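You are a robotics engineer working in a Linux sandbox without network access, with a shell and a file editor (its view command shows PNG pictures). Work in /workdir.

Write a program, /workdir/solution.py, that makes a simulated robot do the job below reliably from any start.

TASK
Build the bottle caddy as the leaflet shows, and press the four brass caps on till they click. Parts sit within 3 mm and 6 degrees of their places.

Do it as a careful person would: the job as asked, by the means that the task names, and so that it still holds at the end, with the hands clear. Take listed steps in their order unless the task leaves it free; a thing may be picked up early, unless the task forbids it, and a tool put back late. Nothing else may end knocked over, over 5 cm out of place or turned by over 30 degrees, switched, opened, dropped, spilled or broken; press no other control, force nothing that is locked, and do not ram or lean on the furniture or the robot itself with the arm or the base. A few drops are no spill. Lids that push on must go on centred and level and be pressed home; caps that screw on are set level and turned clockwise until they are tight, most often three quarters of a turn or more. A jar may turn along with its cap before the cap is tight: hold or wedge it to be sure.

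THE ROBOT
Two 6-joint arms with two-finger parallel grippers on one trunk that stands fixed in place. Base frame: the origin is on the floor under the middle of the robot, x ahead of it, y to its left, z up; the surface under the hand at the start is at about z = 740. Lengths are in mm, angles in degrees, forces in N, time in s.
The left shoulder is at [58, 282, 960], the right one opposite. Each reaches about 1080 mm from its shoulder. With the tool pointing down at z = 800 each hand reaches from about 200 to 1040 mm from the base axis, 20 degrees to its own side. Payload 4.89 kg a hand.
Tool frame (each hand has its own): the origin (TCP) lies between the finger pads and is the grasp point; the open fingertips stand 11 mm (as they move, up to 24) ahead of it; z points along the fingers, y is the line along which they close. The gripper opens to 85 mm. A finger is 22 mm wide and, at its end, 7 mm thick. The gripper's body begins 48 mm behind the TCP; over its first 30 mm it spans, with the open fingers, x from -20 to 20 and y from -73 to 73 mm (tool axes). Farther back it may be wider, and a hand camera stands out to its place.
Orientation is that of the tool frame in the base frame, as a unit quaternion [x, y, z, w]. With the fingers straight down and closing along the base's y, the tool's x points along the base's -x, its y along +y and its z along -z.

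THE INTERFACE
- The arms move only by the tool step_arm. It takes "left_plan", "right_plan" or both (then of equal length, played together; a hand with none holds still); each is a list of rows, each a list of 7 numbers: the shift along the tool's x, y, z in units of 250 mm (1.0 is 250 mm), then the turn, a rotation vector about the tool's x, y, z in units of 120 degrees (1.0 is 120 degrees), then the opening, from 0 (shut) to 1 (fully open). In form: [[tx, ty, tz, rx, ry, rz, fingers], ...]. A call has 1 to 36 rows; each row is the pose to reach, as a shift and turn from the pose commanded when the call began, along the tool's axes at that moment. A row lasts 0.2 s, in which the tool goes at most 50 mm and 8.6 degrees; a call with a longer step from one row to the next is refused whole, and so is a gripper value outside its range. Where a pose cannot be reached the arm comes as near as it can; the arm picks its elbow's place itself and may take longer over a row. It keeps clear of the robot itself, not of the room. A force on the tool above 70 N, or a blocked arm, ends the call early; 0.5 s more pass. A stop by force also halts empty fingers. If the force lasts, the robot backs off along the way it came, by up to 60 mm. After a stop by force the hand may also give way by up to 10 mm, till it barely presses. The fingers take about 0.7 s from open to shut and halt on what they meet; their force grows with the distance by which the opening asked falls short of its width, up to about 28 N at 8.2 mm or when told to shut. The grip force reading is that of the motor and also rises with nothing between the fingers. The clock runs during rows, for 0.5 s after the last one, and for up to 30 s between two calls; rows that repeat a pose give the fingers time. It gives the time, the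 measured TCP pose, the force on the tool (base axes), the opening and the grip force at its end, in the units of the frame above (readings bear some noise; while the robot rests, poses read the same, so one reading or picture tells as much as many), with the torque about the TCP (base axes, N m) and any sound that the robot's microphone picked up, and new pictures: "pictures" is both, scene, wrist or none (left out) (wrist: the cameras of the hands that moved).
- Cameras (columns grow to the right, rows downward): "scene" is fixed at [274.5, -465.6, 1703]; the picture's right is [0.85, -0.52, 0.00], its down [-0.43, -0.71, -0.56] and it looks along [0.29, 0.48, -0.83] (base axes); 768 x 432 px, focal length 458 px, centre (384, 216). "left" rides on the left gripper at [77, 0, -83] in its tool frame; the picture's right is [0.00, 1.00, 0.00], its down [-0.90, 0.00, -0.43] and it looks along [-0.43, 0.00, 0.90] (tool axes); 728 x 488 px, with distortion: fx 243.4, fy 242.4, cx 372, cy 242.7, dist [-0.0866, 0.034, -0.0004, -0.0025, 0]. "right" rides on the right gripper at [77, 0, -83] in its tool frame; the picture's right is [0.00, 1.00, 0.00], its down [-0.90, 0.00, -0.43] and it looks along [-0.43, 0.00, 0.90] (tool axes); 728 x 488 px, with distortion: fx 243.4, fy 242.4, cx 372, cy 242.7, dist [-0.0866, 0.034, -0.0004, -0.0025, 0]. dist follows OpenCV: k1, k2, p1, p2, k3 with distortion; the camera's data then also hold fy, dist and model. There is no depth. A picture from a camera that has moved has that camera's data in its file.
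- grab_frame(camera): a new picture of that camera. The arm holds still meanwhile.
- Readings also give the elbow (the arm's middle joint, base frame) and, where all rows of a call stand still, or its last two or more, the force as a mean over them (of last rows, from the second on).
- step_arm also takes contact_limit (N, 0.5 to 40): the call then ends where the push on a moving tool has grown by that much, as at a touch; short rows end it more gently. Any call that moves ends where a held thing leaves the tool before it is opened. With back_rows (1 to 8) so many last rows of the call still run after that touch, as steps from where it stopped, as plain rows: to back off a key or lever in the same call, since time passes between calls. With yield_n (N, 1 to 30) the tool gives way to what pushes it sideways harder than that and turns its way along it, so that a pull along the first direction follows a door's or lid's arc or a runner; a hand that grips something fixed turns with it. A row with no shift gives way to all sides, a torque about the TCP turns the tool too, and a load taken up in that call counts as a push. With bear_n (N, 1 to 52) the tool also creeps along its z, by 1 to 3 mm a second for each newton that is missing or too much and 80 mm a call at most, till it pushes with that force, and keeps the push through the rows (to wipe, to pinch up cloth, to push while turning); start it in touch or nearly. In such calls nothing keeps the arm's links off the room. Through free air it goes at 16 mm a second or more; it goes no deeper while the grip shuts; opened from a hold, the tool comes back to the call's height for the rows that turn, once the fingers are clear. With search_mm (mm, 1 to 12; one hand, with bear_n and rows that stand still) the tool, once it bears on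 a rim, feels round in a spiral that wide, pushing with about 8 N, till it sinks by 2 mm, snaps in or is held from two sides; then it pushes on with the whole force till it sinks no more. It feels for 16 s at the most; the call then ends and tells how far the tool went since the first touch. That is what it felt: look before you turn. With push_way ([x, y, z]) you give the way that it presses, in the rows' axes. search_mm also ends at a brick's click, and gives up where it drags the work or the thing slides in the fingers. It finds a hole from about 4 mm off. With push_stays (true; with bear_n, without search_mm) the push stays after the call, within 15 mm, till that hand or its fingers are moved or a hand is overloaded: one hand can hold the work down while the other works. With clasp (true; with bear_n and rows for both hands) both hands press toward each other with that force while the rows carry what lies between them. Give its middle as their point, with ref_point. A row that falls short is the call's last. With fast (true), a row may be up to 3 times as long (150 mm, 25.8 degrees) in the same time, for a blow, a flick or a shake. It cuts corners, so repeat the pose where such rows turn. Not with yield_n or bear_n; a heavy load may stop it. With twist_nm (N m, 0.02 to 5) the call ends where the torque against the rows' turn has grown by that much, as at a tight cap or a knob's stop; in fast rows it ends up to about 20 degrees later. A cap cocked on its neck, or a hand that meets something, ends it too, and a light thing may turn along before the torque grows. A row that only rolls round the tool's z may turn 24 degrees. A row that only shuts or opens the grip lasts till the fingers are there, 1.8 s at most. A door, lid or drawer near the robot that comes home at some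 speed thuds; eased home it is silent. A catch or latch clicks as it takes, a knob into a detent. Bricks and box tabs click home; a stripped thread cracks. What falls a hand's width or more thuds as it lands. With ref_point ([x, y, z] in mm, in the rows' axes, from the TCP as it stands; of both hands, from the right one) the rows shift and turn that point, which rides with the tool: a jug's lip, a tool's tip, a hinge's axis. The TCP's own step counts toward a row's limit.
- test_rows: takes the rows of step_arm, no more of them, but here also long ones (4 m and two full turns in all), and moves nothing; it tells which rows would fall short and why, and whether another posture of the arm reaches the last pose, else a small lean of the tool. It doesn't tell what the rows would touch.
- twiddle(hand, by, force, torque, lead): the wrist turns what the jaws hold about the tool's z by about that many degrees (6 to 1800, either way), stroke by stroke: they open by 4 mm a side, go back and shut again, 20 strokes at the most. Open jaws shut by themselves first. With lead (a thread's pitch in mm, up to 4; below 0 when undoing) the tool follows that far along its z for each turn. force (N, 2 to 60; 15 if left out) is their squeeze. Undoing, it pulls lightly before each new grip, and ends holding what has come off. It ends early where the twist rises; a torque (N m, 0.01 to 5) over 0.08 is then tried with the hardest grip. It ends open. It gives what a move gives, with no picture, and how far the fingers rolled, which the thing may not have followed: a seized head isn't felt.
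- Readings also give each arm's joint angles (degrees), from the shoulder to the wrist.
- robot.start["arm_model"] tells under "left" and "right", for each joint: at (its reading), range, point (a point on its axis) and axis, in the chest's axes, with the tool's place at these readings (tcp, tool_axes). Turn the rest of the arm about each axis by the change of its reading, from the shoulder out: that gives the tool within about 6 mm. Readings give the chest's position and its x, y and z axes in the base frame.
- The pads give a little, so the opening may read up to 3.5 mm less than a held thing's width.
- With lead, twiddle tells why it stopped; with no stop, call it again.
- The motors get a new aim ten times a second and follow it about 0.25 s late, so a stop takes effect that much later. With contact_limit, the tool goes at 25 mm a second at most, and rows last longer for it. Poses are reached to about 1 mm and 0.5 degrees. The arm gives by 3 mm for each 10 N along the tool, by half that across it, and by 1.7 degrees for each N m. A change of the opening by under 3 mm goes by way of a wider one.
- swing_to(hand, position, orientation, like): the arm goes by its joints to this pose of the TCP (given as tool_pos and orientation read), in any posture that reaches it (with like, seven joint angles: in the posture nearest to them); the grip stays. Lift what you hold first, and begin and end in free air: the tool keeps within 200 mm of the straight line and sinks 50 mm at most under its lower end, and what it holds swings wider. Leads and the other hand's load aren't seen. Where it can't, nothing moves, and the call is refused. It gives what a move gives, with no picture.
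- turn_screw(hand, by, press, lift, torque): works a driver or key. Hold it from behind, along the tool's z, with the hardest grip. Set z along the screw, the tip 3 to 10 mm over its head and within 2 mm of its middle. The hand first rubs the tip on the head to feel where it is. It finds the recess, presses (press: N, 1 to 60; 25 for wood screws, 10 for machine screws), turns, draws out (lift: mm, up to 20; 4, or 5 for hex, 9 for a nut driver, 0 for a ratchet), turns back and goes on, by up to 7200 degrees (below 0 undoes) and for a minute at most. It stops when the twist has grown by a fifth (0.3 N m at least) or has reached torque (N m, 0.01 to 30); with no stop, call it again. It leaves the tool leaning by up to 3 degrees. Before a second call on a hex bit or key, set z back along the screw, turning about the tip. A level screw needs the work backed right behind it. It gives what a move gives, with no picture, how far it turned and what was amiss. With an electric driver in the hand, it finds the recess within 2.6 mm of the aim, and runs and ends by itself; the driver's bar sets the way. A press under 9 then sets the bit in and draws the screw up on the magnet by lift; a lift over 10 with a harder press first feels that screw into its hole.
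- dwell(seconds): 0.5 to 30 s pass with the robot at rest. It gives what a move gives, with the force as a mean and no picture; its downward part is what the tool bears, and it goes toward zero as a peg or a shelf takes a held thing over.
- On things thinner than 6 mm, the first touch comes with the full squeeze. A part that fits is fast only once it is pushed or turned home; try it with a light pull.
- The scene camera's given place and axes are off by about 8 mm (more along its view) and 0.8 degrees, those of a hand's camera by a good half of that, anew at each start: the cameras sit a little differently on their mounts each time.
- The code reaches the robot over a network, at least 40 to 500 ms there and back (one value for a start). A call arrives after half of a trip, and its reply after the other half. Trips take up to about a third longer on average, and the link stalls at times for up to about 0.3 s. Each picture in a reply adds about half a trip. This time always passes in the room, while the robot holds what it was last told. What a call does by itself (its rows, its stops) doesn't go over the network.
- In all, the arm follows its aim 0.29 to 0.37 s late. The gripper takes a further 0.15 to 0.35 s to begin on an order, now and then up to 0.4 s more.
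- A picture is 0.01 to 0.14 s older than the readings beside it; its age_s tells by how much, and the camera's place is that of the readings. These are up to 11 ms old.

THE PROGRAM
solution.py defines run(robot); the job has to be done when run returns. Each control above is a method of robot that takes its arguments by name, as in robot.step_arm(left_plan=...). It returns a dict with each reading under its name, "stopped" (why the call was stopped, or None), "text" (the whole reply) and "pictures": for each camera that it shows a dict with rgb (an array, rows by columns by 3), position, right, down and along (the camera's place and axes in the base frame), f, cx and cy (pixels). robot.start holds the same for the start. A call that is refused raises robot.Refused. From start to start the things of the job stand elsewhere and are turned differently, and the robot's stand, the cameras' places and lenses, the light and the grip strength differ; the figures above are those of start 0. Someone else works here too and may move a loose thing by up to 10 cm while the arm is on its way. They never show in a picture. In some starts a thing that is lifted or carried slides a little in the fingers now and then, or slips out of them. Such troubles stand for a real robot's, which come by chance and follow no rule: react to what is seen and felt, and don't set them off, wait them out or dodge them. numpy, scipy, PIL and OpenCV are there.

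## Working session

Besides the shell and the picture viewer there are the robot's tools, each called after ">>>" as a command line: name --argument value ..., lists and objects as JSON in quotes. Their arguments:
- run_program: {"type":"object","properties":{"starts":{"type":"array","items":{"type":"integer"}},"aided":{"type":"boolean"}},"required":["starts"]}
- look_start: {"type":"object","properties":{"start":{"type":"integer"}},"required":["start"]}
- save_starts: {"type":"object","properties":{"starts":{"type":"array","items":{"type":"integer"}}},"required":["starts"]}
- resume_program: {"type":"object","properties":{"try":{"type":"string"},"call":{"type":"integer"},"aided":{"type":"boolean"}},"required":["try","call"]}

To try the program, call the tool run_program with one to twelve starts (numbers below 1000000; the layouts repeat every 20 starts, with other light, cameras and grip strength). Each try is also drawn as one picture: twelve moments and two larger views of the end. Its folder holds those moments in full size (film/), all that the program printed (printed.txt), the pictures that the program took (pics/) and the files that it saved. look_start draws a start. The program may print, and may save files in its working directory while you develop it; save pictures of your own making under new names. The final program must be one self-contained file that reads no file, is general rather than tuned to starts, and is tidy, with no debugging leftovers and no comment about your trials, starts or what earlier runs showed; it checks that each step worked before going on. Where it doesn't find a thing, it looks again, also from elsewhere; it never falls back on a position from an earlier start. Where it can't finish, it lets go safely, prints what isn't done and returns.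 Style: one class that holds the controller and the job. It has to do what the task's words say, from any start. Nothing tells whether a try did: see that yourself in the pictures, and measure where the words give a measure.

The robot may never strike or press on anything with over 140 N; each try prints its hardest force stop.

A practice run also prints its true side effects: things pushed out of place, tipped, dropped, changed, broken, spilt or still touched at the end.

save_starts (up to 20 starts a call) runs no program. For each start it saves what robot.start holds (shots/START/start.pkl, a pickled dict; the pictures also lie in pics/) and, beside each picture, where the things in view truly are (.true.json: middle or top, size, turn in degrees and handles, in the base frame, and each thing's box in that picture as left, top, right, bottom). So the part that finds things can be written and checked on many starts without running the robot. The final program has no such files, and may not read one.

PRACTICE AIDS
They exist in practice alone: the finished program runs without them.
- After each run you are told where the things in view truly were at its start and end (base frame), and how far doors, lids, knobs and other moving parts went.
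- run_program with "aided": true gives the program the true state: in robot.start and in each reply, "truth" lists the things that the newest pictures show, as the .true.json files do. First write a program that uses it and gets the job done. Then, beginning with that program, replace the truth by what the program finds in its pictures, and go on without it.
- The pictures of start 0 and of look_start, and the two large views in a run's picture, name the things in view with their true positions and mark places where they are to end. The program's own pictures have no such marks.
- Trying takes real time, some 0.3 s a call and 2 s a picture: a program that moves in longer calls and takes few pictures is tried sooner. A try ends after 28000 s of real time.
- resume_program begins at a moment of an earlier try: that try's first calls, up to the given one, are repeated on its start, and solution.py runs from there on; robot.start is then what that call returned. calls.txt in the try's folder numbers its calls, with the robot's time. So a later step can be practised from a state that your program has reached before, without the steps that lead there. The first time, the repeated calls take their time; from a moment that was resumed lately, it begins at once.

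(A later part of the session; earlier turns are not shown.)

```bash
cd /workdir; ls; wc -l src/*.py; cat build.sh; cat runs/014_start111/printed.txt | cut -c1-220 | tail -120
```

```text
build.sh
pics
runs
scratch
shots
solution.py
src
start0
   352 src/a_geometry.py
   135 src/b2_design.py
   213 src/b3_stray.py
   284 src/b_vision.py
   289 src/c_motion.py
   753 src/d_job.py
    53 src/dev_drop.py
   149 src/dev_log.py
     6 src/z_run.py
  2234 total
cd /workdir/src; cat a_geometry.py b_vision.py b2_design.py b3_stray.py c_motion.py d_job.py "$@" > ../solution.py; cd ..; python3 -c "import solution"
    l 2006.4 21 [764.8 146.2 925.6] yaw -144.6 d [1.1 -0.5 0.2] F [0.4 1.2 -0.2] w 85.2    
  view 244 left
    l 2009.3 9 [748.1 177.3 936.0] yaw -89.7 d [-0.4 -0.5 0.1] F [-0.2 -0.2 -0.6] w 85.2    
  view 245 left
    l 2012.2 9 [734.5 146.6 925.0] yaw -35.1 d [1.2 -0.1 -0.4] F [1.0 -0.1 -0.2] w 85.2    
  view 246 left
    l 2017.3 20 [749.2 168.2 896.8] yaw 90.3 d [0.7 -0.0 0.3] F [-0.1 -0.1 -0.6] w 85.2    
  view 247 left
    l 2021.2 14 [418.5 517.2 1052.3] yaw 0.1 d [-1.5 -2.8 2.3] F [0.6 0.0 -0.5] w 85.2    
    r 2026.3 21 [750.7 113.5 924.2] yaw 144.7 d [2.8 0.4 -1.2] F [0.5 -0.3 -0.3] w 85.3    
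  view 248 right
    r 2029.2 9 [752.0 94.9 934.1] yaw 89.8 d [3.5 0.7 -1.8] F [0.5 -0.9 -0.4] w 85.3    
  view 249 right
    r 2032.1 9 [737.7 126.2 922.4] yaw 34.7 d [4.4 0.8 -3.0] F [-0.4 0.5 0.3] w 85.3    
  view 250 right
    r 2037.2 20 [753.2 103.8 894.0] yaw -90.2 d [4.7 -0.0 -2.5] F [0.2 0.5 -0.1] w 85.3    
  view 251 right
!! 2037.2 short side trace post 12 views 244+8 [878 47 770] yaw -74 tilt 89 sup 0.52 n 567 36s 
    r 2072.3 20 [420.1 -518.0 1044.8] yaw -0.2 d [0.1 2.0 -5.2] F [-0.4 -0.9 -0.3] w 85.3    
    l 2077.4 21 [496.5 415.0 1002.8] yaw -144.6 d [-0.1 -1.6 1.8] F [0.0 0.6 -0.1] w 85.2    
  view 252 left
    l 2080.2 9 [428.4 490.0 1013.9] yaw -90.0 d [-1.6 -2.1 2.4] F [0.9 -0.1 1.1] w 85.2    
  view 253 left
    l 2083.1 9 [362.8 414.7 1002.8] yaw -34.8 d [-0.6 -1.9 1.8] F [-0.6 0.5 0.2] w 85.2    
  view 254 left
    l 2088.2 20 [429.8 386.6 974.0] yaw 90.3 d [-0.2 -1.3 1.8] F [-0.5 -0.7 -0.3] w 85.2    
  view 255 left
    l 2092.1 14 [418.9 516.9 1051.7] yaw 0.3 d [-1.1 -3.1 1.7] F [-1.0 -0.8 -0.4] w 85.2    
    r 2097.6 23 [503.9 324.1 997.4] yaw 144.6 d [7.3 0.7 -3.6] F [-0.4 0.0 -1.1] w 85.3    
  view 256 right
    r 2100.5 9 [434.5 249.1 1008.1] yaw 89.7 d [4.5 1.2 -3.4] F [-0.5 0.7 -0.6] w 85.3    
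  view 257 right
    r 2103.4 9 [317.8 205.2 997.0] yaw 34.7 d [3.5 2.2 -4.0] F [-1.4 0.2 0.2] w 85.3    
  view 258 right
    r 2110.4 28 [435.7 352.6 966.8] yaw -90.3 d [5.7 0.5 -5.4] F [-0.5 -1.1 0.4] w 85.3    
  view 259 right
!! 2110.4 short side trace post 12 views 252+8 [554 240 792] yaw -10 tilt 90 sup 0.35 n 511 28s 
    r 2143.6 23 [419.5 -519.8 1045.2] yaw -0.2 d [-0.5 0.2 -4.8] F [-0.1 -0.8 -1.3] w 85.3    
    l 2148.7 21 [498.5 -86.7 998.1] yaw -144.8 d [1.9 -3.3 -2.9] F [0.9 0.5 -0.1] w 85.2    
  view 260 left
    l 2151.5 9 [432.9 -10.5 1009.2] yaw -89.9 d [2.9 -2.6 -2.3] F [0.3 0.3 0.2] w 85.2    
  view 261 left
    l 2154.4 9 [364.6 -85.7 998.7] yaw -34.7 d [1.2 -2.3 -2.3] F [1.6 0.4 -0.8] w 85.2    
  view 262 left
    l 2159.4 20 [431.8 -114.4 968.7] yaw 90.3 d [1.8 -2.3 -3.5] F [-0.1 -0.1 0.1] w 85.2    
  view 263 left
    l 2164.0 17 [417.6 516.7 1053.0] yaw 0.2 d [-2.4 -3.3 3.0] F [0.6 -0.1 -0.2] w 85.2    
    r 2169.1 21 [498.6 -175.6 997.1] yaw 144.5 d [2.0 1.0 -3.9] F [1.2 -0.8 0.0] w 85.3    
  view 264 right
    r 2171.9 9 [431.4 -250.4 1006.6] yaw 89.8 d [1.4 1.7 -4.9] F [-0.1 -0.5 0.2] w 85.3    
  view 265 right
    r 2174.8 9 [364.8 -174.5 996.5] yaw 34.6 d [1.4 2.1 -4.5] F [-0.3 0.5 0.3] w 85.3    
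  view 266 right
    r 2179.9 20 [432.4 -146.5 968.2] yaw -90.4 d [2.4 1.4 -4.0] F [0.2 0.3 0.5] w 85.3    
  view 267 right
!! 2179.9 short side trace post 12 views 260+8 [641 -194 760] yaw 90 tilt 1 sup 0.19 n 960 25s 
    r 2208.9 14 [420.2 -518.7 1044.2] yaw -0.2 d [0.2 1.3 -5.8] F [0.0 0.5 0.9] w 85.3    
    l 2215.0 21 [645.5 -201.7 1000.1] yaw -144.7 d [2.1 0.4 -0.9] F [0.2 0.3 0.5] w 85.2    
  view 268 left
    l 2219.0 9 [690.0 -243.5 1008.7] yaw -89.8 d [3.7 -0.1 -2.8] F [-0.7 -0.5 -0.7] w 85.2    
  view 269 left
    l 2221.8 9 [611.6 -302.2 996.2] yaw -34.9 d [2.4 -0.6 -4.8] F [0.1 0.3 0.4] w 85.2    
  view 270 left
    l 2227.6 23 [643.4 -289.2 967.8] yaw 90.4 d [3.6 -0.6 -4.4] F [0.4 0.1 -0.3] w 85.2    
  view 271 left
    l 2233.4 23 [418.3 518.2 1054.0] yaw 0.5 d [-1.7 -1.8 4.0] F [0.0 0.9 -0.7] w 85.2    
    r 2238.4 21 [767.5 -426.4 998.6] yaw 144.7 d [0.9 0.2 -2.4] F [0.1 0.3 0.3] w 85.3    
  view 272 right
    r 2241.3 9 [700.4 -502.1 1008.2] yaw 89.7 d [0.4 -0.0 -3.3] F [-0.3 0.3 0.6] w 85.3    
  view 273 right
    r 2244.2 9 [634.5 -426.2 997.9] yaw 34.7 d [1.1 0.4 -3.1] F [0.3 0.1 0.1] w 85.3    
  view 274 right
    r 2249.3 20 [701.3 -397.3 968.0] yaw -90.3 d [1.3 0.6 -4.2] F [0.0 0.1 0.6] w 85.3    
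  view 275 right
!! 2249.3 short side trace post 12 views 268+8 [888 41 812] yaw -40 tilt 90 sup 0.47 n 478 25s 
    r 2278.1 14 [420.9 -519.9 1044.4] yaw -0.3 d [0.9 0.1 -5.6] F [0.2 -0.1 -0.3] w 85.3    
    l 2283.3 21 [833.1 41.3 930.8] yaw -144.6 d [0.4 1.8 -2.0] F [0.6 0.1 -0.3] w 85.2    
  view 276 left
    l 2286.2 9 [885.4 38.5 942.5] yaw -89.7 d [0.7 1.0 -0.8] F [-0.3 0.6 0.2] w 85.2    
  view 277 left
    l 2289.0 9 [871.6 7.7 931.8] yaw -34.9 d [2.1 1.4 -1.0] F [0.8 0.8 0.1] w 85.2    
  view 278 left
    l 2295.0 23 [876.9 30.5 950.3] yaw 90.3 d [1.2 1.0 -2.1] F [0.2 -0.4 -0.2] w 85.2    
  view 279 left
    l 2299.7 18 [418.6 518.4 1053.1] yaw 0.3 d [-1.4 -1.6 3.1] F [0.8 0.2 0.8] w 85.2    
    r 2304.9 21 [840.0 -45.5 930.1] yaw 144.5 d [3.1 -0.1 -2.7] F [0.7 -0.3 0.8] w 85.3    
  view 280 right
    r 2307.9 9 [888.8 -48.1 941.8] yaw 89.8 d [4.1 -2.0 -1.5] F [-0.4 -1.3 -0.8] w 85.3    
  view 281 right
    r 2310.7 9 [873.8 -16.5 931.5] yaw 34.6 d [4.3 -1.5 -1.3] F [0.0 -0.9 -0.5] w 85.3    
  view 282 right
    r 2316.7 23 [883.2 -37.3 951.2] yaw -90.4 d [3.0 -1.3 -1.2] F [0.5 0.2 0.3] w 85.3    
  view 283 right
!! 2316.7 short side trace post 12 views 276+8 [893 38 812] yaw -58 tilt 90 sup 0.36 n 784 34s 
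    r 2351.3 18 [422.5 -517.6 1044.8] yaw -0.5 d [2.5 2.4 -5.2] F [0.3 0.4 0.2] w 85.3    
    l 2356.8 23 [496.6 -330.9 996.5] yaw -144.5 d [2.5 -1.8 -4.5] F [0.4 0.1 0.3] w 85.2    
  view 284 left
    l 2359.7 9 [433.4 -260.0 1006.0] yaw -89.7 d [3.4 -2.1 -5.5] F [-0.5 -0.5 -0.2] w 85.2    
  view 285 left
    l 2362.5 9 [308.0 -191.1 998.4] yaw -34.7 d [2.5 -1.5 -2.6] F [1.3 0.2 -0.4] w 85.2    
  view 286 left
  route left [430.0 -362.1 972.2] None 0.0s
  route left [430.0 -363.9 1021.1] None 0.0s
    l 2368.7 25 [433.0 -367.7 1065.3] yaw 90.1 d [3.0 -2.4 -5.1] F [0.1 -0.4 -0.0] w 85.2    
  view 287 left
    l 2374.7 24 [419.1 517.4 1052.3] yaw 0.3 d [-0.9 -2.6 2.3] F [0.4 -0.6 -0.5] w 85.2    
    r 2379.7 21 [498.5 -426.3 996.5] yaw 144.8 d [1.9 0.3 -4.5] F [-0.1 0.1 -0.6] w 85.3    
  view 288 right
    r 2382.6 9 [430.0 -499.6 1006.4] yaw 89.7 d [-0.0 2.5 -5.1] F [0.1 -0.5 0.5] w 85.3    
  view 289 right
    r 2385.5 9 [364.5 -425.1 994.3] yaw 34.8 d [1.1 1.5 -6.7] F [-1.3 0.2 -0.2] w 85.3    
  view 290 right
    r 2390.6 20 [432.1 -396.3 966.8] yaw -90.2 d [2.1 1.6 -5.4] F [-0.4 0.9 -0.5] w 85.3    
  view 291 right
!! 2390.6 short side trace post 12 views 284+8 [150 -548 797] yaw 56 tilt 173 sup 0.17 n 654 21s 
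!! 2390.6 short side GIVE UP a post is nowhere on the table 
Giving up: a post is nowhere on the table.
    r 2415.7 14 [419.7 -518.6 1044.2] yaw -0.3 d [-0.3 1.4 -5.8] F [-0.3 -0.1 0.2] w 85.3    
Not done, still to be fitted: divider, post, short side, short side, handle, long rail, long rail, short rail, short rail, cap, cap, cap, cap
============================================================================================================================================================================================================================
```

```bash
cd /workdir; cat src/d_job.py
```

```text
    # ------------------------------------------------------------ finding

    def look_down(self, hand, spots):
        self.take_turn(hand)
        return [self.look(hand) for x, y in spots
                if any(self.travel(hand, self.within_reach(hand, hand_pose((x, y, z), pitch=-20))) for z in (1020, 1080))]

    def survey(self, shift=(0, 0)):
        return [view for hand in HANDS for view in self.look_down(hand, np.add(SURVEY[hand], shift))]

    def searches(self, thing, views):
        """Views with the area to search in them: those given, else some from above the place
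        where a thing was, and then views of the whole table from ever other places."""
        if views:
            yield views, WORK_AREA
        else:
            x, y, _ = thing.pose[:3, 3]
            spots = [(x + 30, y - 140), (x + 190, y), (x + 30, y + 140)]
            yield self.look_down("left" if y > 40 else "right", spots), ((x - 260, x + 260), (y - 260, y + 260))
        for shift in ((-60, 70), (50, -80), (0, 0)):
            yield self.survey(shift), WORK_AREA

    def sightings(self, thing, views, area):
        """The poses at which the views show such a thing, other than the known ones; the clearest first."""
        others, form, results = self.obstacles(), self.whole(thing), []
        variants = [pose((x, 0, 0), yaw) for x in (0, -37, 37) for yaw in (0, 180)] if thing.kind == "rack" else [pose()]
        for rank, guess in enumerate([thing.pose] + candidates(thing.kind, views, area, others)):
            if thing.kind != "leaflet" and abs(yaw_of(inverse(thing.pose) @ guess)) > 90:
                guess = guess @ pose(yaw=180)
            near = clearest(views, placed(guess, thing.form.skin), others, 2 if self.calibrated else 1)
            for variant in variants:
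                found = fit(near, form, guess @ variant, (7, 7, 0.3 if self.calibrated else 5, 0, 0, 2.5), others)
                if found.support > SEEN and found.count > 15:
                    results.append((found.support - 0.03 * rank, raised(found.pose, guess[2, 3] - found.pose[2, 3])))
        poses = []
        for _, matrix in sorted(results, key=lambda result: -result[0]):
            if gap(placed(matrix, thing.form.skin), others) > -4:
                poses.append(matrix)
                others = others + bodies_of(thing.form, matrix)
        return poses

    def find(self, things, views=()):
        """Looks on the table for those of some things that are lost, until all are found."""
        lost = [thing for thing in things if thing.lost]
        for views, area in self.searches(lost[0], views) if lost else ():
            for kind in dict.fromkeys(thing.kind for thing in lost):
                alike = [thing for thing in lost if thing.kind == kind]
                for thing, matrix in zip(alike, self.sightings(alike[0], views, area)):
                    self.put(thing, matrix)
            lost = [thing for thing in lost if thing.lost]
            if not lost:
                return
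        if lost:
            raise RuntimeError("not found: " + ", ".join(thing.kind for thing in lost))

    def calibration_views(self, hand):
        side, centre = SIDE[hand], self.base.pose[:3, 3]
        x, y, _ = centre - self.shoulder[hand]
        ahead = np.degrees(np.arctan2(y, x))
        views = []
        for yaw, pitch, across, distance in ((0, -15, 150, 220), (0, 25, 0, 190), (0, -15, -150, 220), (0, -38, 0, 180),
                                             (-90, -38, 0, 180), (-90, 0, 0, 110), (90, 0, 0, 110), (90, -38, 0, 180),
                                             (160, -10, 0, 150)):
            tool = hand_pose(centre, ahead + side * yaw, pitch) @ pose((-45, side * across, -distance))
            for lift in range(0, 150, 30):
                tried = self.within_reach(hand, raised(tool, lift), 10)
                if self.room(hand, tried, self.obstacles()) >= 35 and self.travel(hand, tried):
                    views.append(self.look(hand))
                    break
        return views

    def calibrate_camera(self, hand):
        """Finds how a camera sits on its hand. Returns the views that it took."""
        for _ in range(3):
            self.find([self.base])
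            self.take_turn(hand)
            views = self.calibration_views(hand)
            found = calibrate(views, self.base.pose, self.obstacles(self.base)) if len(views) > 4 else None
            if found and min(found.supports) > 0.35 and np.median(found.supports) > 0.6:
                self.mount[hand], self.base.pose = found.mount, found.pose
                return views
            self.lose(self.base)
        raise RuntimeError(f"the {hand} camera could not be calibrated")

    def turn_posts(self, views):
        """Finds which way the grooves of the posts face; they are all packed alike."""
        posts, merits = self.of_kind("post"), np.zeros(4)
        for post in posts:
            others = self.obstacles(post)
            near = clearest(views, placed(post.pose, post.form.skin), others, 3)
            merits += [fit(near, post.form, post.pose @ turn, (2, 2, 0.5, 0.5, 0.5, 2), others).support
                       for turn in HANDLING["post"].turns]
        for post in posts:
            post.pose = post.pose @ HANDLING["post"].turns[merits.argmax()]

    def take_stock(self):
        """Finds all things and calibrates both cameras. The table reaches at least as far as the things do."""
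        views = self.survey()
        self.find(self.furniture.values(), views)
        views += self.calibrate_camera("right") + self.calibrate_camera("left")
        self.calibrated = True
        for view in views:
            view.camera = view.tool @ self.mount[view.hand]
        for thing in (self.furniture[kind] for kind in ("leaflet", "rack", "stand")):
            near = clearest(views, placed(thing.pose, thing.form.skin), self.obstacles(*self.group(thing)), 3)
            if self.measure(thing, near, (6, 6, 0, 0, 0, 1)).support < SURE and thing.kind in STOCK:
                self.lose(thing)
        self.find(self.furniture.values(), views)
        self.turn_posts(views)
        self.find(self.parts, views)
        self.table = solid(np.concatenate([placed(thing.pose, thing.form.skin) for thing in self.things]))

    # ------------------------------------------------------------ finding again

    def look_around(self, point, rise):
        """Views of a spot from all sides."""
        views = []
        for hand in HANDS:
            self.take_turn(hand)
            for azimuth, slope in ((35, 0.57), (90, 0.73), (145, 0.57), (-90, 0.13)):
                tools = [self.within_reach(hand, looking_at(point, SIDE[hand] * azimuth, slope * rise, rise + more))
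                         for more in (0, 50, 100)]
                if any(self.room(hand, tool, self.obstacles()) > 30 and self.travel(hand, tool, 85) for tool in tools):
                    views.append(self.look(hand))
        return views

    def vacant(self, part, holder):
        """The places for a part, on the base or in its store, that no other part takes up."""
        places = SEATS[part.kind] if holder is self.base else [
            place for kind, place in STOCK[holder.kind] if HANDLING[kind].thickness == HANDLING[part.kind].thickness]
        taken = [(inverse(holder.pose) @ other.pose)[:3, 3] for other in self.parts if other.holder is holder and other is not part]
        return [place for place in places if all(length(place[:3, 3] - point) > 25 for point in taken)]

    def homes(self, part):
        holders = filter(None, (self.base, self.furniture.get(HANDLING[part.kind].store)))
        return [(holder, place) for holder in holders for place in self.vacant(part, holder)]

    def trace(self, part, views, *guesses):
        """The fit of a lost part that some views bear out best: at a guess, in a vacant place, or lying anyhow."""
        known = compound([(thing.form, thing.pose) for thing in self.known()])
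        turns = HANDLING[part.kind].turns if part.kind == "post" else [pose()]
        fits = [close_fit(views, part.form, holder.pose @ place @ turn, (3, 1.5, 1, 1, 0.5, 1), known.solids)
                for (holder, place), turn in product(self.homes(part), turns)]
        fits += [best_fit(views, part.form, [guess], known.solids) for guess in guesses]
        fits += (stray_caps if part.kind == "cap" else stray_wood)(views, part.form, known)
        return surest(fits)

    def take_in(self, part):
        """Notes what a part that was found again stands in, and whether it is built in; a cap has to have clicked."""
        how, clicked, part.seat = HANDLING[part.kind], part.seat is not None, None
        for holder, place in self.homes(part):
            misses = [np.abs(offset(holder.pose @ place @ turn, part.pose)) for turn in how.turns]
            if any((miss < (20, 5, how.entry + 4, 16, 5, 16)).all() for miss in misses):
                part.holder = holder
                seat, miss = min(((place @ turn, miss) for turn, miss in zip(how.symmetry, misses)), key=lambda pair: pair[1][5])
                if holder is self.base and miss[5] < 16 and self.sits_in(part, seat) and (clicked or part.kind != "cap"):
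                    part.seat = seat

    def check_neighbours(self, part, views):
        """Gives up as lost the parts that the views of a fallen one no longer show in their places."""
        for other in self.known(part, *self.furniture.values()):
            points, others = placed(other.pose, other.form.skin), self.obstacles(other)
            if gap(points, bodies_of(part.form, part.pose), 100) < 100:
                found = fit(clearest(views, points, others, 3), other.form, other.pose, (2, 2, 1, 1, 1, 1), others)
                if found.count > 60 and found.support < GONE:
                    self.lose(other)

    def locate(self, part):
        """Finds a part that has fallen or been moved, near where it was or ever farther off, and makes sure from close by."""
        last = part.pose[:2, 3]
        for x, y in [last] + sorted(SEARCH, key=lambda spot: length(spot - last)):
            found = self.trace(part, self.look_around(np.array([x, y, TABLE + 30]), 300))
            if found.support > SEEN:
                self.put(part, found.pose)
                views = self.look_around(placed(part.pose, part.form.middle), 190)
                self.lose(part)
                found = self.trace(part, views, found.pose)
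                if found.support > SURE:
                    self.put(part, rested(part.kind, found.pose))
                    self.take_in(part)
                    self.check_neighbours(part, views)
                    return
        raise LookupError(f"a {part.kind} is nowhere on the table")

    # ------------------------------------------------------------ measuring

    def measure(self, thing, views, spread, point=(0, 0, 0), widen=1):
        """Refines a thing's pose from some views; the fit that it returns tells whether the thing was seen.
        spread holds about a point of the thing, and is widened by a factor if the fit is poor."""
        form, others, pivot = self.whole(thing), self.obstacles(*self.group(thing)), thing.pose @ pose(point)
        found = fit(views, form, thing.pose, spread, others, pivot)
        if found.support < 0.7 and widen > 1:
            wider = fit(views, form, thing.pose, np.multiply(spread, widen), others, pivot)
            found = wider if wider.support > found.support + 0.1 else found
        crowded = len(self.group(thing)) > 1 or thing.holder is self.furniture["rack"]
        found.seen = found.support > (GONE if crowded else SEEN)
        if found.seen:
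            self.put(thing, found.pose)
        return found

    def measure_base(self, views):
        return self.measure(self.base, views, (2, 2, 0, 0, 0, 1), widen=4)

    def post_watcher(self, hand, goal, height):
        """Brings the free hand to where its camera sees best how the other one's load comes down from a height to a goal."""
        part, watcher, choices = self.load[hand], OTHER[hand], []
        stops = (raised(goal, height), goal)
        points = np.concatenate([placed(stop, part.form.skin[::len(part.form.skin) // 60 + 1]) for stop in stops])
        tools = [stop @ inverse(part.grip) for stop in stops]
        above, below = (bodies_of(gripper_shape(round(self.width[hand])), tool) for tool in tools)
        screens, bodies = self.obstacles() + above, self.surroundings(watcher) + above + below
        for azimuth, rise in product(range(30, 151, 20), (120, 220)):
            tool = looking_at(points.mean(0), SIDE[watcher] * azimuth, 300, rise)
            if self.spare_reach(watcher, tool) > 10 and self.room(watcher, tool, bodies) > 30:
                eye = (tool @ MOUNT)[:3, 3]
                facing = abs(tools[0][:3, 1] @ unit(eye - points.mean(0)))
                choices.append(((0.3 + facing) * (1 - hidden(eye, points, screens, -1).mean()), tool))
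        return any(self.travel(watcher, tool, 85) for _, tool in sorted(choices, key=lambda choice: -choice[0])[:4])

    def measure_grip(self, views, part, tool, widen, slide):
        """Where a part sits between the pads, if it has slid down by about so much; they leave it three
        ways to move. The wider the search, the more of its edges have to bear the result out."""
        bare = [SimpleNamespace(**{**vars(view), "hands": view.fingers}) for view in views]
        guess = tool @ pose(-slide * unit(tool[2, :3] * (1, 0, 1))) @ part.grip
        spread = np.array([2.0 * widen, 0.2, 2.0 * widen, 0.2, 2.0 * widen, 0.2])
        found = fit(bare, part.form, guess, spread, self.obstacles(), tool)
        found.support *= min(1, found.count / (12 if widen == 1 else 80)) * (depth_of(part.form, inverse(found.pose) @ tool) > 3)
        return found

    def update_grip(self, hand, own_view=None, tolerance=1.0, felt=0.0):
        """Follows the load if it has slid; felt is the slide that an early touch suggests.
        The hand's own camera sees the load edge on, and counts for little."""
        part, views = self.load[hand], [own_view or self.look(hand), self.look(OTHER[hand])]
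        views[0] = SimpleNamespace(**{**vars(views[0]), "weight": 0.03})
        tool, depth = self.tool[hand], depth_of(part.form, inverse(part.grip))
        found = surest(self.measure_grip(views, part, tool, 1, slide) for slide in ((0, felt) if 3 < felt < depth - 12 else (0,)))
        if found.support < 0.8:
            wider = surest(self.measure_grip(views, part, tool, 4, slide) for slide in np.arange(0, np.clip(depth, 1, 40), 12))
            found = wider if wider.support > max(SURE, found.support + 0.1) else found
        grip = inverse(tool) @ found.pose
        change = offset(np.eye(4), grip @ inverse(part.grip))
        if found.support > SEEN and max(np.abs(change[[0, 2, 4]]) / (1.0, 1.5, 0.8)) > tolerance:
            part.grip, part.pose = grip, found.pose

    def anchors(self, kind, seat):
        """The built parts that a part is to slide into or onto, each with the point of it that counts."""
< truncated lines 248-471 >
...an.hold, plan.hold.part
        self.tried.append((hold.hand, plan.meeting @ hold.grasp.pose))
        self.go(giver, plan.meeting @ inverse(part.grip))
        self.post_watcher(giver, plan.meeting, 0)
        self.update_grip(giver)
        self.go(hold.hand, backed(self.grasp_pose(hold), depth_of(part.form, hold.grasp.pose) + 40), opening=hold.opening)
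        self.update_grip(giver)
        grip = self.take_hold(hold)
        self.release(giver, opening_for(part.span))
        self.take_load(hold, grip)
        self.park(giver)

    def aim_at(self, hand, seat):
        """Carries the load to its seat, and measures the caddy and the grip on the way down."""
        part, entry = self.load[hand], HANDLING[self.load[hand].kind].entry
        anchors, views = self.anchors(part.kind, seat), []
        for across, height, tolerance in ((70, 70, 4), (0, 22, 1)):
            tool = raised(self.goal_for(part.kind, seat), entry + height) @ inverse(part.grip)
            choices = sorted(self.beside(hand, tool, across), reverse=bool(anchors),
                             key=lambda choice: length(choice[:2, 3] - self.base.pose[:2, 3]))
            self.go(hand, *choices, self.within_reach(hand, raised(tool, 15)))
            views.append(self.look(hand))
            found = self.measure_base(views)
            gone = [self.base] if found.count > 100 and not found.seen else []
            for thing, point in anchors:
                found = self.measure(thing, views, (1, 1, 0.05, 0.7, 0.7, 1), point)
                in_sight = len(views) == 2 and found.count > 60 and part.kind not in ("short rail", "cap")
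                gone += [thing] if in_sight and found.support < GONE else []
            if gone:
                self.move(hand, self.within_reach(hand, raised(self.aim[hand], 100)))
                self.lose(gone[0])
                raise RuntimeError(f"the {gone[0].kind} is not where it was")
            goal = self.goal_for(part.kind, seat)
            self.post_watcher(hand, goal, entry + 22)
            self.update_grip(hand, views[-1], tolerance)
        return goal

    def height_over(self, hand, goal):
        return self.load[hand].pose[2, 3] - goal[2, 3]

    def lower(self, hand, goal, height, speed, push=4):
        """Lowers the load toward a height over its goal. Tells whether a push stopped it."""
        drop = self.height_over(hand, goal) - height
        return drop > 0 and bool(self.move(hand, raised(self.aim[hand], -drop), step=speed / 5, contact_limit=push))

    def wiggle(self, hand, radius):
        """Presses lightly and goes round in small circles. Returns the push that is left."""
        centre = raised(self.aim[hand], min(0, self.tool[hand][2, 3] - 1.5 - self.aim[hand][2, 3]))
        angles = np.linspace(0, 3.5 * np.pi, 21) if radius else []
        circles = [shifted(centre, radius * min(1, 0.3 + a / 4) * np.array([np.cos(a), np.sin(a), 0])) for a in angles]
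        self.play(hand, circles + [centre] * 4)
        return self.force[hand][2]

    def rock_in(self, hand, goal, aside):
        """Sets a short rail between the long ones, one end after the other, each drawn clear of its shoulder."""
        stops = [shifted(goal @ pose((along, 0, height), pitch=pitch), 3 * np.asarray(aside)) @ inverse(self.load[hand].grip)
                 for along, height, pitch in ((-2.5, 12, 2.2), (-2.5, 7.5, 2.2), (2.5, 7.5, 2.2), (2.5, 3.5, 0))]
        if not self.move(hand, *stops, step=1.2, turn=0.7, contact_limit=8):
            self.move(hand, raised(goal, 3) @ inverse(self.load[hand].grip), step=2)

    def slide_in(self, hand, goal, entry, aside):
        """Lowers the load until it rests at its goal, or on a rim that wiggling does not clear. Once
        it is in its guides it is kept a little aside, away from the parts that it has to pass."""
        self.play(hand, [self.aim[hand]] * 3)
        free = self.force[hand][2]
        for _ in range(7):
            if not self.lower(hand, goal, entry - 5, 6):
                if length(aside) and self.load[hand].kind == "short rail":
                    self.rock_in(hand, goal, aside)
                elif length(aside):
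                    self.move(hand, shifted(self.aim[hand], aside))
                aside = (0, 0, 0)
                if not self.lower(hand, goal, 3, 15):
                    self.lower(hand, goal, -6, 6)
            if self.clicked or self.height_over(hand, goal) < 1.5:
                return
            if all(self.wiggle(hand, radius) - free > 1.5 or self.clicked for radius in (0, 1.5, 2.8)):
                return

    def insert(self, hand, goal, entry, aside=(0, 0, 0), click=False):
        """Brings the load down to its goal; where it meets a rim, it is lifted and tried a little aside.
        If it stops just short a second time, that is put down to the grip, which is known less well."""
        part, height, allowed = self.load[hand], entry, 3
        self.clicked = False
        for along, across in ((0, 0), (0, 0), (0, 1.2), (0, -1.2), (1.5, 0), (-1.5, 0)):
            self.settle(hand, raised(goal @ pose((along, across, 0)), height + 3) @ inverse(part.grip))
            self.slide_in(hand, goal, height, aside)
            for push in (7, 10) if click else ():
                if not self.clicked and self.height_over(hand, goal) < 5:
                    self.lower(hand, goal, -8, 4, push)
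            if not self.clicked and abs(self.height_over(hand, goal)) > 2.2:
                self.update_grip(hand, felt=self.height_over(hand, goal))
            rise = self.misfit(part, goal)[1]
            if self.clicked if click else rise < allowed:
                return
            allowed = np.clip(entry - 2.5, 3, 5.5) if entry else 8
            height = entry if click or rise > entry - 12 else rise + 2
            self.move(hand, raised(self.aim[hand], max(4, height + 6 - self.height_over(hand, goal))))
        self.move(hand, raised(self.aim[hand], entry + 12 - self.height_over(hand, goal)), step=10)
        raise RuntimeError(f"the {part.kind} did not go in")

    def put_down(self, plan):
        """Leaves the load at the free place of a plan."""
        hand, part = plan.hold.hand, plan.hold.part
        store = HANDLING[part.kind].store
        if plan.giver:
            self.hand_over(plan)
        self.tried.append((hand, plan.goal @ plan.hold.grasp.pose))
        self.go(hand, self.within_reach(hand, raised(plan.goal, STORE_DEPTH[store] + 45) @ inverse(part.grip)))
        self.post_watcher(hand, plan.goal, STORE_DEPTH[store] + 45)
        self.update_grip(hand)
        self.insert(hand, plan.goal, STORE_DEPTH[store])
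        self.release(hand, plan.opening)
        part.pose, part.holder = rested(part.kind, plan.goal), self.furniture.get(store)

    def let_go(self, hand):
        """Lowers the load until it touches something, and leaves it there."""
        part = self.load[hand]
        self.move(hand, raised(self.aim[hand], TABLE - placed(part.pose, part.form.corners)[:, 2].min()), contact_limit=5)
        self.release(hand, opening_for(part.span))

    def empty_hands(self):
        """Puts down what a hand still holds, to be looked at and gripped afresh, and opens a hand that lost its load."""
        for hand in HANDS:
            part = self.load[hand]
            if part:
                self.take_turn(hand)
                hold = SimpleNamespace(part=part, hand=hand, grasp=grasp_of(inverse(part.grip), part.span, 0), cost=0)
                plan = self.plan_relay(part, lambda *stances: [hold])
                if plan:
                    self.put_down(plan)
                else:
                    self.let_go(hand)
                self.lose(part)
            elif self.opening[hand] == 0:
                self.release(hand, 20)

    # ------------------------------------------------------------ the job

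    def relay(self, part, seat=None, limit=np.inf):
        """Moves a part to a free place; with a seat, to one from which a hand can take it there.
        The way to the part may be awkward up to a limit. Tells whether it could."""
        place = part.pose if self.astray(part) else levelled(part.pose)
        floor = placed(place, part.form.corners)[:, 2].min()

        def holds(*stances):
            grasps = HANDLING[part.kind].grasps + pinches(part.kind, (place, floor), *stances)
            return (hold for hold in self.holds(part, place, grasps) if hold.cost - hold.grasp.cost < limit)

        plan = self.plan_relay(part, holds, seat)
        if plan:
            self.pick(plan.giver or plan.hold)
            self.put_down(plan)
        return plan is not None

    def recover(self):
        """Sees to it that the hands are empty, and that every part is known and stands as it should."""
        self.empty_hands()
        self.find(self.furniture.values())
        for _ in range(12):
            lost = [part for part in self.parts if part.lost]
            astray = [part for part in self.parts if self.astray(part)]
            if lost:
                self.locate(lost[0])
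            elif not astray:
                return
            else:
                moved = next(filter(self.relay, astray), None)
                if moved is None:
                    raise RuntimeError(f"no hand can pick up the fallen {astray[0].kind}")
                self.lose(moved)
        raise RuntimeError("the parts do not stay where they are put")

    def make_room(self):
        """Moves parts away from the base while they can still be got at."""
        for part in self.parts:
            cost = 0 if part.holder else self.later_cost(part, part.pose)
            if cost > AWKWARD:
                self.relay(part, limit=cost - 6)

    def choose(self, kind, seat):
        """The handiest plan for a seat. A part that is there already, but sits badly, goes first."""
        parts = [part for part in self.of_kind(kind) if part.seat is None]
        parts = [part for part in parts if part.holder is self.base] or parts
        for last_try in (False, True):
            plan = cheapest(filter(None, (self.plan_seat(part, part.pose, seat) for part in parts)))
            if plan:
                return plan
            if last_try or not any(self.relay(part, seat) for part in parts):
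                raise RuntimeError(f"no hand can bring a {kind} to its place")

    def straighten(self, divider):
        """Sets a divider upright if it leans in its groove."""
        hold = cheapest(self.holds(divider, self.base.pose @ divider.seat, HANDLING["divider"].grasps))
        for _ in range(3) if hold else ():
            hand, goal = hold.hand, self.base.pose @ divider.seat
            self.take_turn(hand)
            self.go(hand, self.within_reach(hand, raised(goal @ hold.grasp.pose, 90)))
            views, others = [self.look(hand)], self.obstacles(divider)
            found = surest(fit(views, divider.form, goal @ pose(roll=lean), (1, 0.5, 0.3, 2, 0.3, 0.5), others)
                           for lean in (0, -6, 6, -12, 12))
            if tilt_of(found.pose) < 2 or found.support < SEEN:
                break
            self.grip(hand, 55)
            self.close_on(hand, goal @ hold.grasp.pose, 45)
            self.release(hand, hold.opening)
            divider.pose = goal

    def sits_well(self, hand, part):
        """Looks at a part that has been let go: with the watching hand, and if need be from two more sides."""
        views = [self.look(OTHER[hand])]
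        for tool in [None] + self.beside(hand, self.aim[hand], 90, 30):
            if tool is not None:
                self.take_turn(hand)
                if not self.travel(hand, tool):
                    continue
                views.append(self.look(hand))
            self.measure_base(views)
            top = (0, 0, part.form.corners[:, 2].max())
            if self.measure(part, views, (1.5, 1.0, 2, 1.2, 1.2, 0.7), top, widen=4).seen and self.sits_in(part, part.seat):
                return True
        return False

    def install(self, kind, seat):
        """Brings a part to a seat and checks that it sits there; a cap does once it has clicked."""
        for divider in self.of_kind("divider") if kind == "handle" else ():
            self.straighten(divider)
        plan = self.choose(kind, seat)
        hand, part, seat = plan.hold.hand, plan.hold.part, seat @ plan.turn
        self.pick(plan.hold)
        goal = self.aim_at(hand, seat)
        outward = unit((goal[:3, 3] - self.base.pose[:3, 3]) * (1, 1, 0))
        aside = 0.8 * outward if "side" in kind or "rail" in kind else (0, 0, 0)
        self.insert(hand, goal, HANDLING[kind].entry, aside, click=kind == "cap")
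        self.release(hand, plan.opening)
        part.pose, part.holder, part.seat = goal, self.base, seat
        if not (self.clicked if kind == "cap" else self.sits_well(hand, part)):
            part.seat = None
            self.lose(part)
            raise RuntimeError(f"the {kind} does not sit well")

    def open_seats(self):
        """The seats that are still to be filled, in the leaflet's order; within a step, the far ones first."""
        filled = [part.seat[:3, 3] for part in self.parts if part.seat is not None and not part.lost]
        return [(kind, seat) for kind, seats in SEATS.items()
                for seat in sorted(seats, key=lambda seat: -length((self.base.pose @ seat)[:3, 3] - self.shoulder["right"]))
                if all(length(seat[:3, 3] - point) > 1 for point in filled)]

    def advance(self):
        """Fills the next seat."""
        self.recover()
        self.make_room()
        for kind, seat in self.open_seats()[:1]:
            self.install(kind, seat)

    def persist(self, step, *arguments):
        """Does a step, and begins it anew where it went wrong. Tells whether it got done."""
        for _ in range(6):
            try:
                step(*arguments)
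                return True
            except (RuntimeError, self.robot.Refused) as trouble:
                print(f"Trouble: {trouble}.")
            except LookupError as trouble:
                print(f"Giving up: {trouble}.")
                break
        return False

    def build(self):
        """Takes the leaflet's steps in their order, as far as they succeed."""
        going = self.persist(self.take_stock)
        for _ in range(2 * len(self.parts)):
            going = going and self.open_seats() and self.persist(self.advance)

    def finish(self):
        """Lets go, takes the hands away and tells what is not done."""
        self.persist(self.empty_hands)
        for hand in HANDS:
            if self.load[hand]:
                self.persist(self.let_go, hand)
            self.persist(self.park, hand)
        left = [kind for kind, _ in self.open_seats()]
        print("Not done, still to be fitted: " + ", ".join(left) if left else "The caddy is built and all four caps clicked.")
```

```bash
cd /workdir; sed -n 246,473p src/d_job.py
```

```text
    def anchors(self, kind, seat):
        """The built parts that a part is to slide into or onto, each with the point of it that counts."""
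        if kind == "handle":
            return [(divider, (0, 0, 77)) for divider in self.of_kind("divider")]
        if kind in ("divider", "post"):
            return []
        posts = sorted(self.of_kind("post"), key=lambda post: length(post.seat[:2, 3] - seat[:2, 3]))
        height = POST_HEIGHT if "side" in kind else DOWEL_TOP
        return [(post, (0, 0, height)) for post in posts[:1 if kind == "cap" else 2]]

    def goal_for(self, kind, seat):
        """A seat's pose in the room, moved to suit the way that its anchors really stand."""
        goal, anchors = self.base.pose @ seat, self.anchors(kind, seat)
        if not anchors:
            return goal
        meant = np.array([placed(self.base.pose @ thing.seat, point) for thing, point in anchors])
        real = np.array([placed(thing.pose, point) for thing, point in anchors])
        headings = [np.angle(complex(*(points[-1] - points[0])[:2]), deg=True) for points in (meant, real)]
        return shifted(goal, (real - meant).mean(0) * (1, 1, 0)) @ pose(yaw=wrapped(headings[1] - headings[0]))

    def misfit(self, part, goal):
        """How far a part is from a goal at its middle, and how far too high at its highest corner."""
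        errors = placed(part.pose, part.form.corners) - placed(goal, part.form.corners)
        return length(errors.mean(0)), errors[:, 2].max()

    def sits_in(self, part, seat):
        distance, rise = self.misfit(part, self.base.pose @ seat)
        return distance < 2.8 and rise < 3.3

    # ------------------------------------------------------------ planning

    def cost_at(self, hand, tool, opening, bodies, lift):
        """How awkward it is to bring the hand to a pose and away from it; infinite if it cannot be done."""
        tilt, points = tilt_of(tool @ DOWN), gripper_shape(opening).skin
        if tilt > MOST_TILT + 8 or placed(tool, points)[:, 2].min() < TABLE + 0.5:
            return np.inf
        ways = (raised, backed) if tilt > 5 else (raised,)
        spare = min(self.spare_reach(hand, way(tool, distance)) for way in ways for distance in (0, lift))
        if spare < 2:
            return np.inf
        room = min(25, self.arm_room(hand, tool, bodies) - 4)
        for distance, way in product((0, 30, 70), ways):
            room = gap(placed(way(tool, distance), points), bodies, room) if room >= 0.5 else 0
        if room < 0.5:
            return np.inf
        tries = sum(other == hand and length(offset(before, tool)) < 8 for other, before in self.tried)
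        return (self.posture(hand, tool).turn / 90) ** 2 + 20 / spare + 25 / room + 8 * tries

    def best_opening(self, hand, tool, thickness, bodies, lift):
        """The cost of a pose with the fingers well open or, in a tight spot, barely; and that opening."""
        wide, narrow = opening_for(thickness), opening_for(thickness, 5)
        cost = self.cost_at(hand, tool, wide, bodies, lift)
        return (cost, wide) if cost < 6 else min((cost, wide), (6 + self.cost_at(hand, tool, narrow, bodies, lift), narrow))

    def holds(self, part, place, grasps, bodies=None, hands=HANDS):
        """The ways to take hold of a part at a place by some grasps."""
        bodies = self.obstacles(part) if bodies is None else bodies
        for grasp, hand in product(grasps, hands):
            lift = depth_of(part.form, grasp.pose) + 15
            cost, opening = self.best_opening(hand, place @ grasp.pose, grasp.thickness, bodies, lift)
            if cost < np.inf:
                yield SimpleNamespace(part=part, hand=hand, grasp=grasp, opening=opening, cost=cost + grasp.cost)

    def plan(self, holds, goal, turns, lift):
        """The handiest of some holds for bringing a part to a pose, in one of some turns; or None."""
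        costs, plans = {}, []
        for hold in holds:
            bodies = self.obstacles(hold.part)
            for turn in turns:
                tool = goal @ turn @ hold.grasp.pose
                key = (hold.hand, *(tool[:3].round(1) + 0.0).flat)
                costs[key] = costs.get(key) or self.best_opening(hold.hand, tool, hold.grasp.thickness, bodies, lift)
                plans.append(SimpleNamespace(hold=hold, turn=turn, goal=goal @ turn, opening=costs[key][1],
                                             cost=hold.cost + costs[key][0], giver=None))
        return cheapest(plans)

    def plan_seat(self, part, place, seat):
        how = HANDLING[part.kind]
        return self.plan(self.holds(part, levelled(place), how.grasps), self.base.pose @ seat, how.symmetry, how.entry + 15)

    def later_cost(self, part, place):
        """How awkward it is to pick a part up from a place on the table once the caddy stands."""
        bodies = bodies_of(SHAPES["finished caddy"], self.base.pose)
        bodies += [body for thing in self.furniture.values() for body in bodies_of(thing.form, thing.pose)]
        least = np.inf
        for hold in self.holds(part, levelled(place), HANDLING[part.kind].grasps, bodies):
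            least = min(least, hold.cost)
            if least < AWKWARD:
                break
        return least

    def free_places(self, part):
        """Where a part can be left: vacant places of its store, else on the table. Those come
        first that lie midway between the arms, have room around them and were not tried in vain."""
        store, bodies = self.furniture.get(HANDLING[part.kind].store), self.obstacles(part)
        if store:
            places = [(store.pose @ place, 0) for place in self.vacant(part, store)]
        else:
            places = [pose((x, y, TABLE), yaw) for x in range(360, 760, 25) for y in range(-400, 400, 25)
                      for yaw in ((0,) if part.kind == "cap" else (0, 90, 45, 135))]
            places = [(place, gap(placed(place, part.form.skin), bodies, 100)) for place in places
                      if encloses(self.table, placed(raised(place, 1), part.form.corners))]

        def drawback(place, room):
            tries = sum(length(place[:2, 3] - tool[:2, 3]) < 18 for _, tool in self.tried)
            return length(place[:2, 3] - (500, 0)) - 2 * room + 100 * max(0, tries - 1)

        for place, room in sorted(places, key=lambda each: drawback(*each)):
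            if store or room > 30 and self.later_cost(part, place) < AWKWARD:
                yield place

    def plan_down(self, hold, places, stance):
        """The plan for leaving a part in a stance, at the first of some places that suits a hold; or None."""
        turns = [turn @ stance for turn in HANDLING[hold.part.kind].turns]
        return next(filter(None, (self.plan([hold], place, turns, 50) for place in places)), None)

    def plan_hand_over(self, giver, grasps, places):
        """The plan for the other hand to take a part from a hold, by one of some grasps, and to put it down; or None."""
        part, taker, bodies = giver.part, OTHER[giver.hand], self.obstacles(giver.part)
        for grasp in (grasp for grasp in grasps if can_meet(giver.grasp, grasp)):
            frame = meeting_frame(**{giver.hand: giver.grasp.pose, taker: grasp.pose})
            for meeting in (each @ inverse(frame) for each in MEETINGS):
                holds = [*self.holds(part, meeting, [giver.grasp], bodies, [giver.hand]),
                         *self.holds(part, meeting, [grasp], bodies, [taker])]
                if len(holds) == 2:
                    plan = self.plan_down(holds[1], places, pose())
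                    if plan:
                        plan.giver, plan.meeting, plan.cost = giver, meeting, plan.cost + giver.cost + holds[0].cost
                        return plan
                    break
        return None

    def plan_relay(self, part, holds, seat=None):
        """How to bring a part to a free place, with one hand or by way of both; with a seat, to a place from
        which a hand can take it there. holds gives the holds of the part that also suit some stances."""
        places = list(islice((place for place in self.free_places(part) if seat is None or self.plan_seat(part, place, seat)), 24))
        for stance in STANCES.get(part.kind, [pose()]):
            plans = (self.plan_down(hold, places, stance) for hold in islice(holds((stance, 0)), 80))
            plan = cheapest(islice(filter(None, plans), 16))
            if plan:
                return plan
        givers = list(islice(holds(), 60))
        for grasps in (HANDLING[part.kind].grasps, pinches(part.kind, (pose(), 0))):
            plan = cheapest(islice(filter(None, (self.plan_hand_over(giver, grasps, places) for giver in givers)), 6))
            if plan:
                return plan
        return None

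    # ------------------------------------------------------------ handling

    def grasp_pose(self, hold):
        """The hand's pose for a hold; a part that leans in its holder is taken as if it stood straight under the hand."""
        part, grasp = hold.part, hold.grasp.pose
        if self.astray(part):
            return part.pose @ grasp
        return pose(placed(part.pose, grasp[:3, 3]), yaw_of(part.pose)) @ pose(-grasp[:3, 3]) @ grasp

    def beside(self, hand, tool, across, back=0):
        """Poses to either side of a pose."""
        return [self.within_reach(hand, tool @ pose((0, side * across, -back))) for side in (-1, 1)]

    def sight(self, hold):
        """Comes down over a part and measures it from two places."""
        hand, part, views = hold.hand, hold.part, []
        spread = (3, 3, 0.5, 1, 0.3, 2) if part.holder else (3, 3, 0.5, 0, 0, 0 if part.kind == "cap" else 2)
        point = (0, 0, part.form.corners[:, 2].max())
        if self.astray(part):
            spread, point = (1, 1, 1, 0.3, 0.3, 0.3), part.form.middle
        for across, height in ((70 if part.holder is self.furniture["rack"] else 0, 70), (0, 15)):
            nearest = backed(self.grasp_pose(hold), depth_of(part.form, hold.grasp.pose) + 15)
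            tool = backed(nearest, height)
            self.go(hand, *self.beside(hand, tool, across), self.within_reach(hand, raised(tool, 30)), nearest, opening=hold.opening)
            views.append(self.look(hand))
            found = self.measure(part, views, spread, point, widen=3)
            if not found.seen and (len(views) == 2 or found.count > 15):
                for thing in filter(None, (part.holder, part)):
                    self.lose(thing)
                raise RuntimeError(f"the {part.kind} is not where it was")

    def close_on(self, hand, tool, hover):
        """Brings the open hand along its fingers to a pose and shuts it there. Tells whether it got there."""
        self.settle(hand, backed(tool, hover))
        blocked = self.move(hand, backed(self.aim[hand], -hover), contact_limit=5)
        short = offset(self.tool[hand], tool)[2]
        if blocked and short > 3:
            return False
        if blocked or abs(short) > 1:
            self.move(hand, backed(self.aim[hand], 1.5 if blocked else -short), contact_limit=5)
        self.grip(hand, 0)
        return True

    def take_hold(self, hold):
        """Grips a part. Returns its pose in the hand."""
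        hand, part, grasp = hold.hand, hold.part, hold.grasp
        reached = self.close_on(hand, self.grasp_pose(hold), max(22, depth_of(part.form, grasp.pose) + 5))
        if not reached or abs(self.width[hand] - grasp.thickness + 0.7) > 2.5:
            self.release(hand, hold.opening)
            if part.grip is None:
                self.lose(part)
            raise RuntimeError(f"the fingers did not get hold of the {part.kind}")
        return nudge(offset(self.tool[hand], part.pose @ grasp.pose) * (1, 0, 1, 0, 1, 0)) @ inverse(grasp.pose)

    def take_load(self, hold, grip):
        part = hold.part
        self.load[hold.hand], part.grip, part.span, part.holder, part.seat = part, grip, hold.grasp.thickness, None, None

    def pick(self, hold):
        hand, part = hold.hand, hold.part
        lift = max(35, HANDLING[part.kind].entry + 12) if part.holder is self.base else 35
        self.tried.append((hand, self.grasp_pose(hold)))
        self.take_turn(hand)
        self.sight(hold)
        self.take_load(hold, self.take_hold(hold))
        self.move(hand, raised(self.aim[hand], lift), step=12)

    def release(self, hand, opening):
        """Lets go, at first only by a crack so that the part comes to rest upright, and withdraws."""
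        if self.load[hand]:
            self.unload(self.load[hand])
        self.play(hand, [self.aim[hand]] * 6, self.width[hand] + 3.5)
        self.grip(hand, opening)
        self.move(hand, backed(self.aim[hand], 70), step=20)

    def hand_over(self, plan):
        """Passes a part from one hand to the other in the air."""
        giver, hold, part = plan.giver.hand, plan.hold, plan.hold.part
        self.tried.append((hold.hand, plan.meeting @ hold.grasp.pose))
        self.go(giver, plan.meeting @ inverse(part.grip))
```

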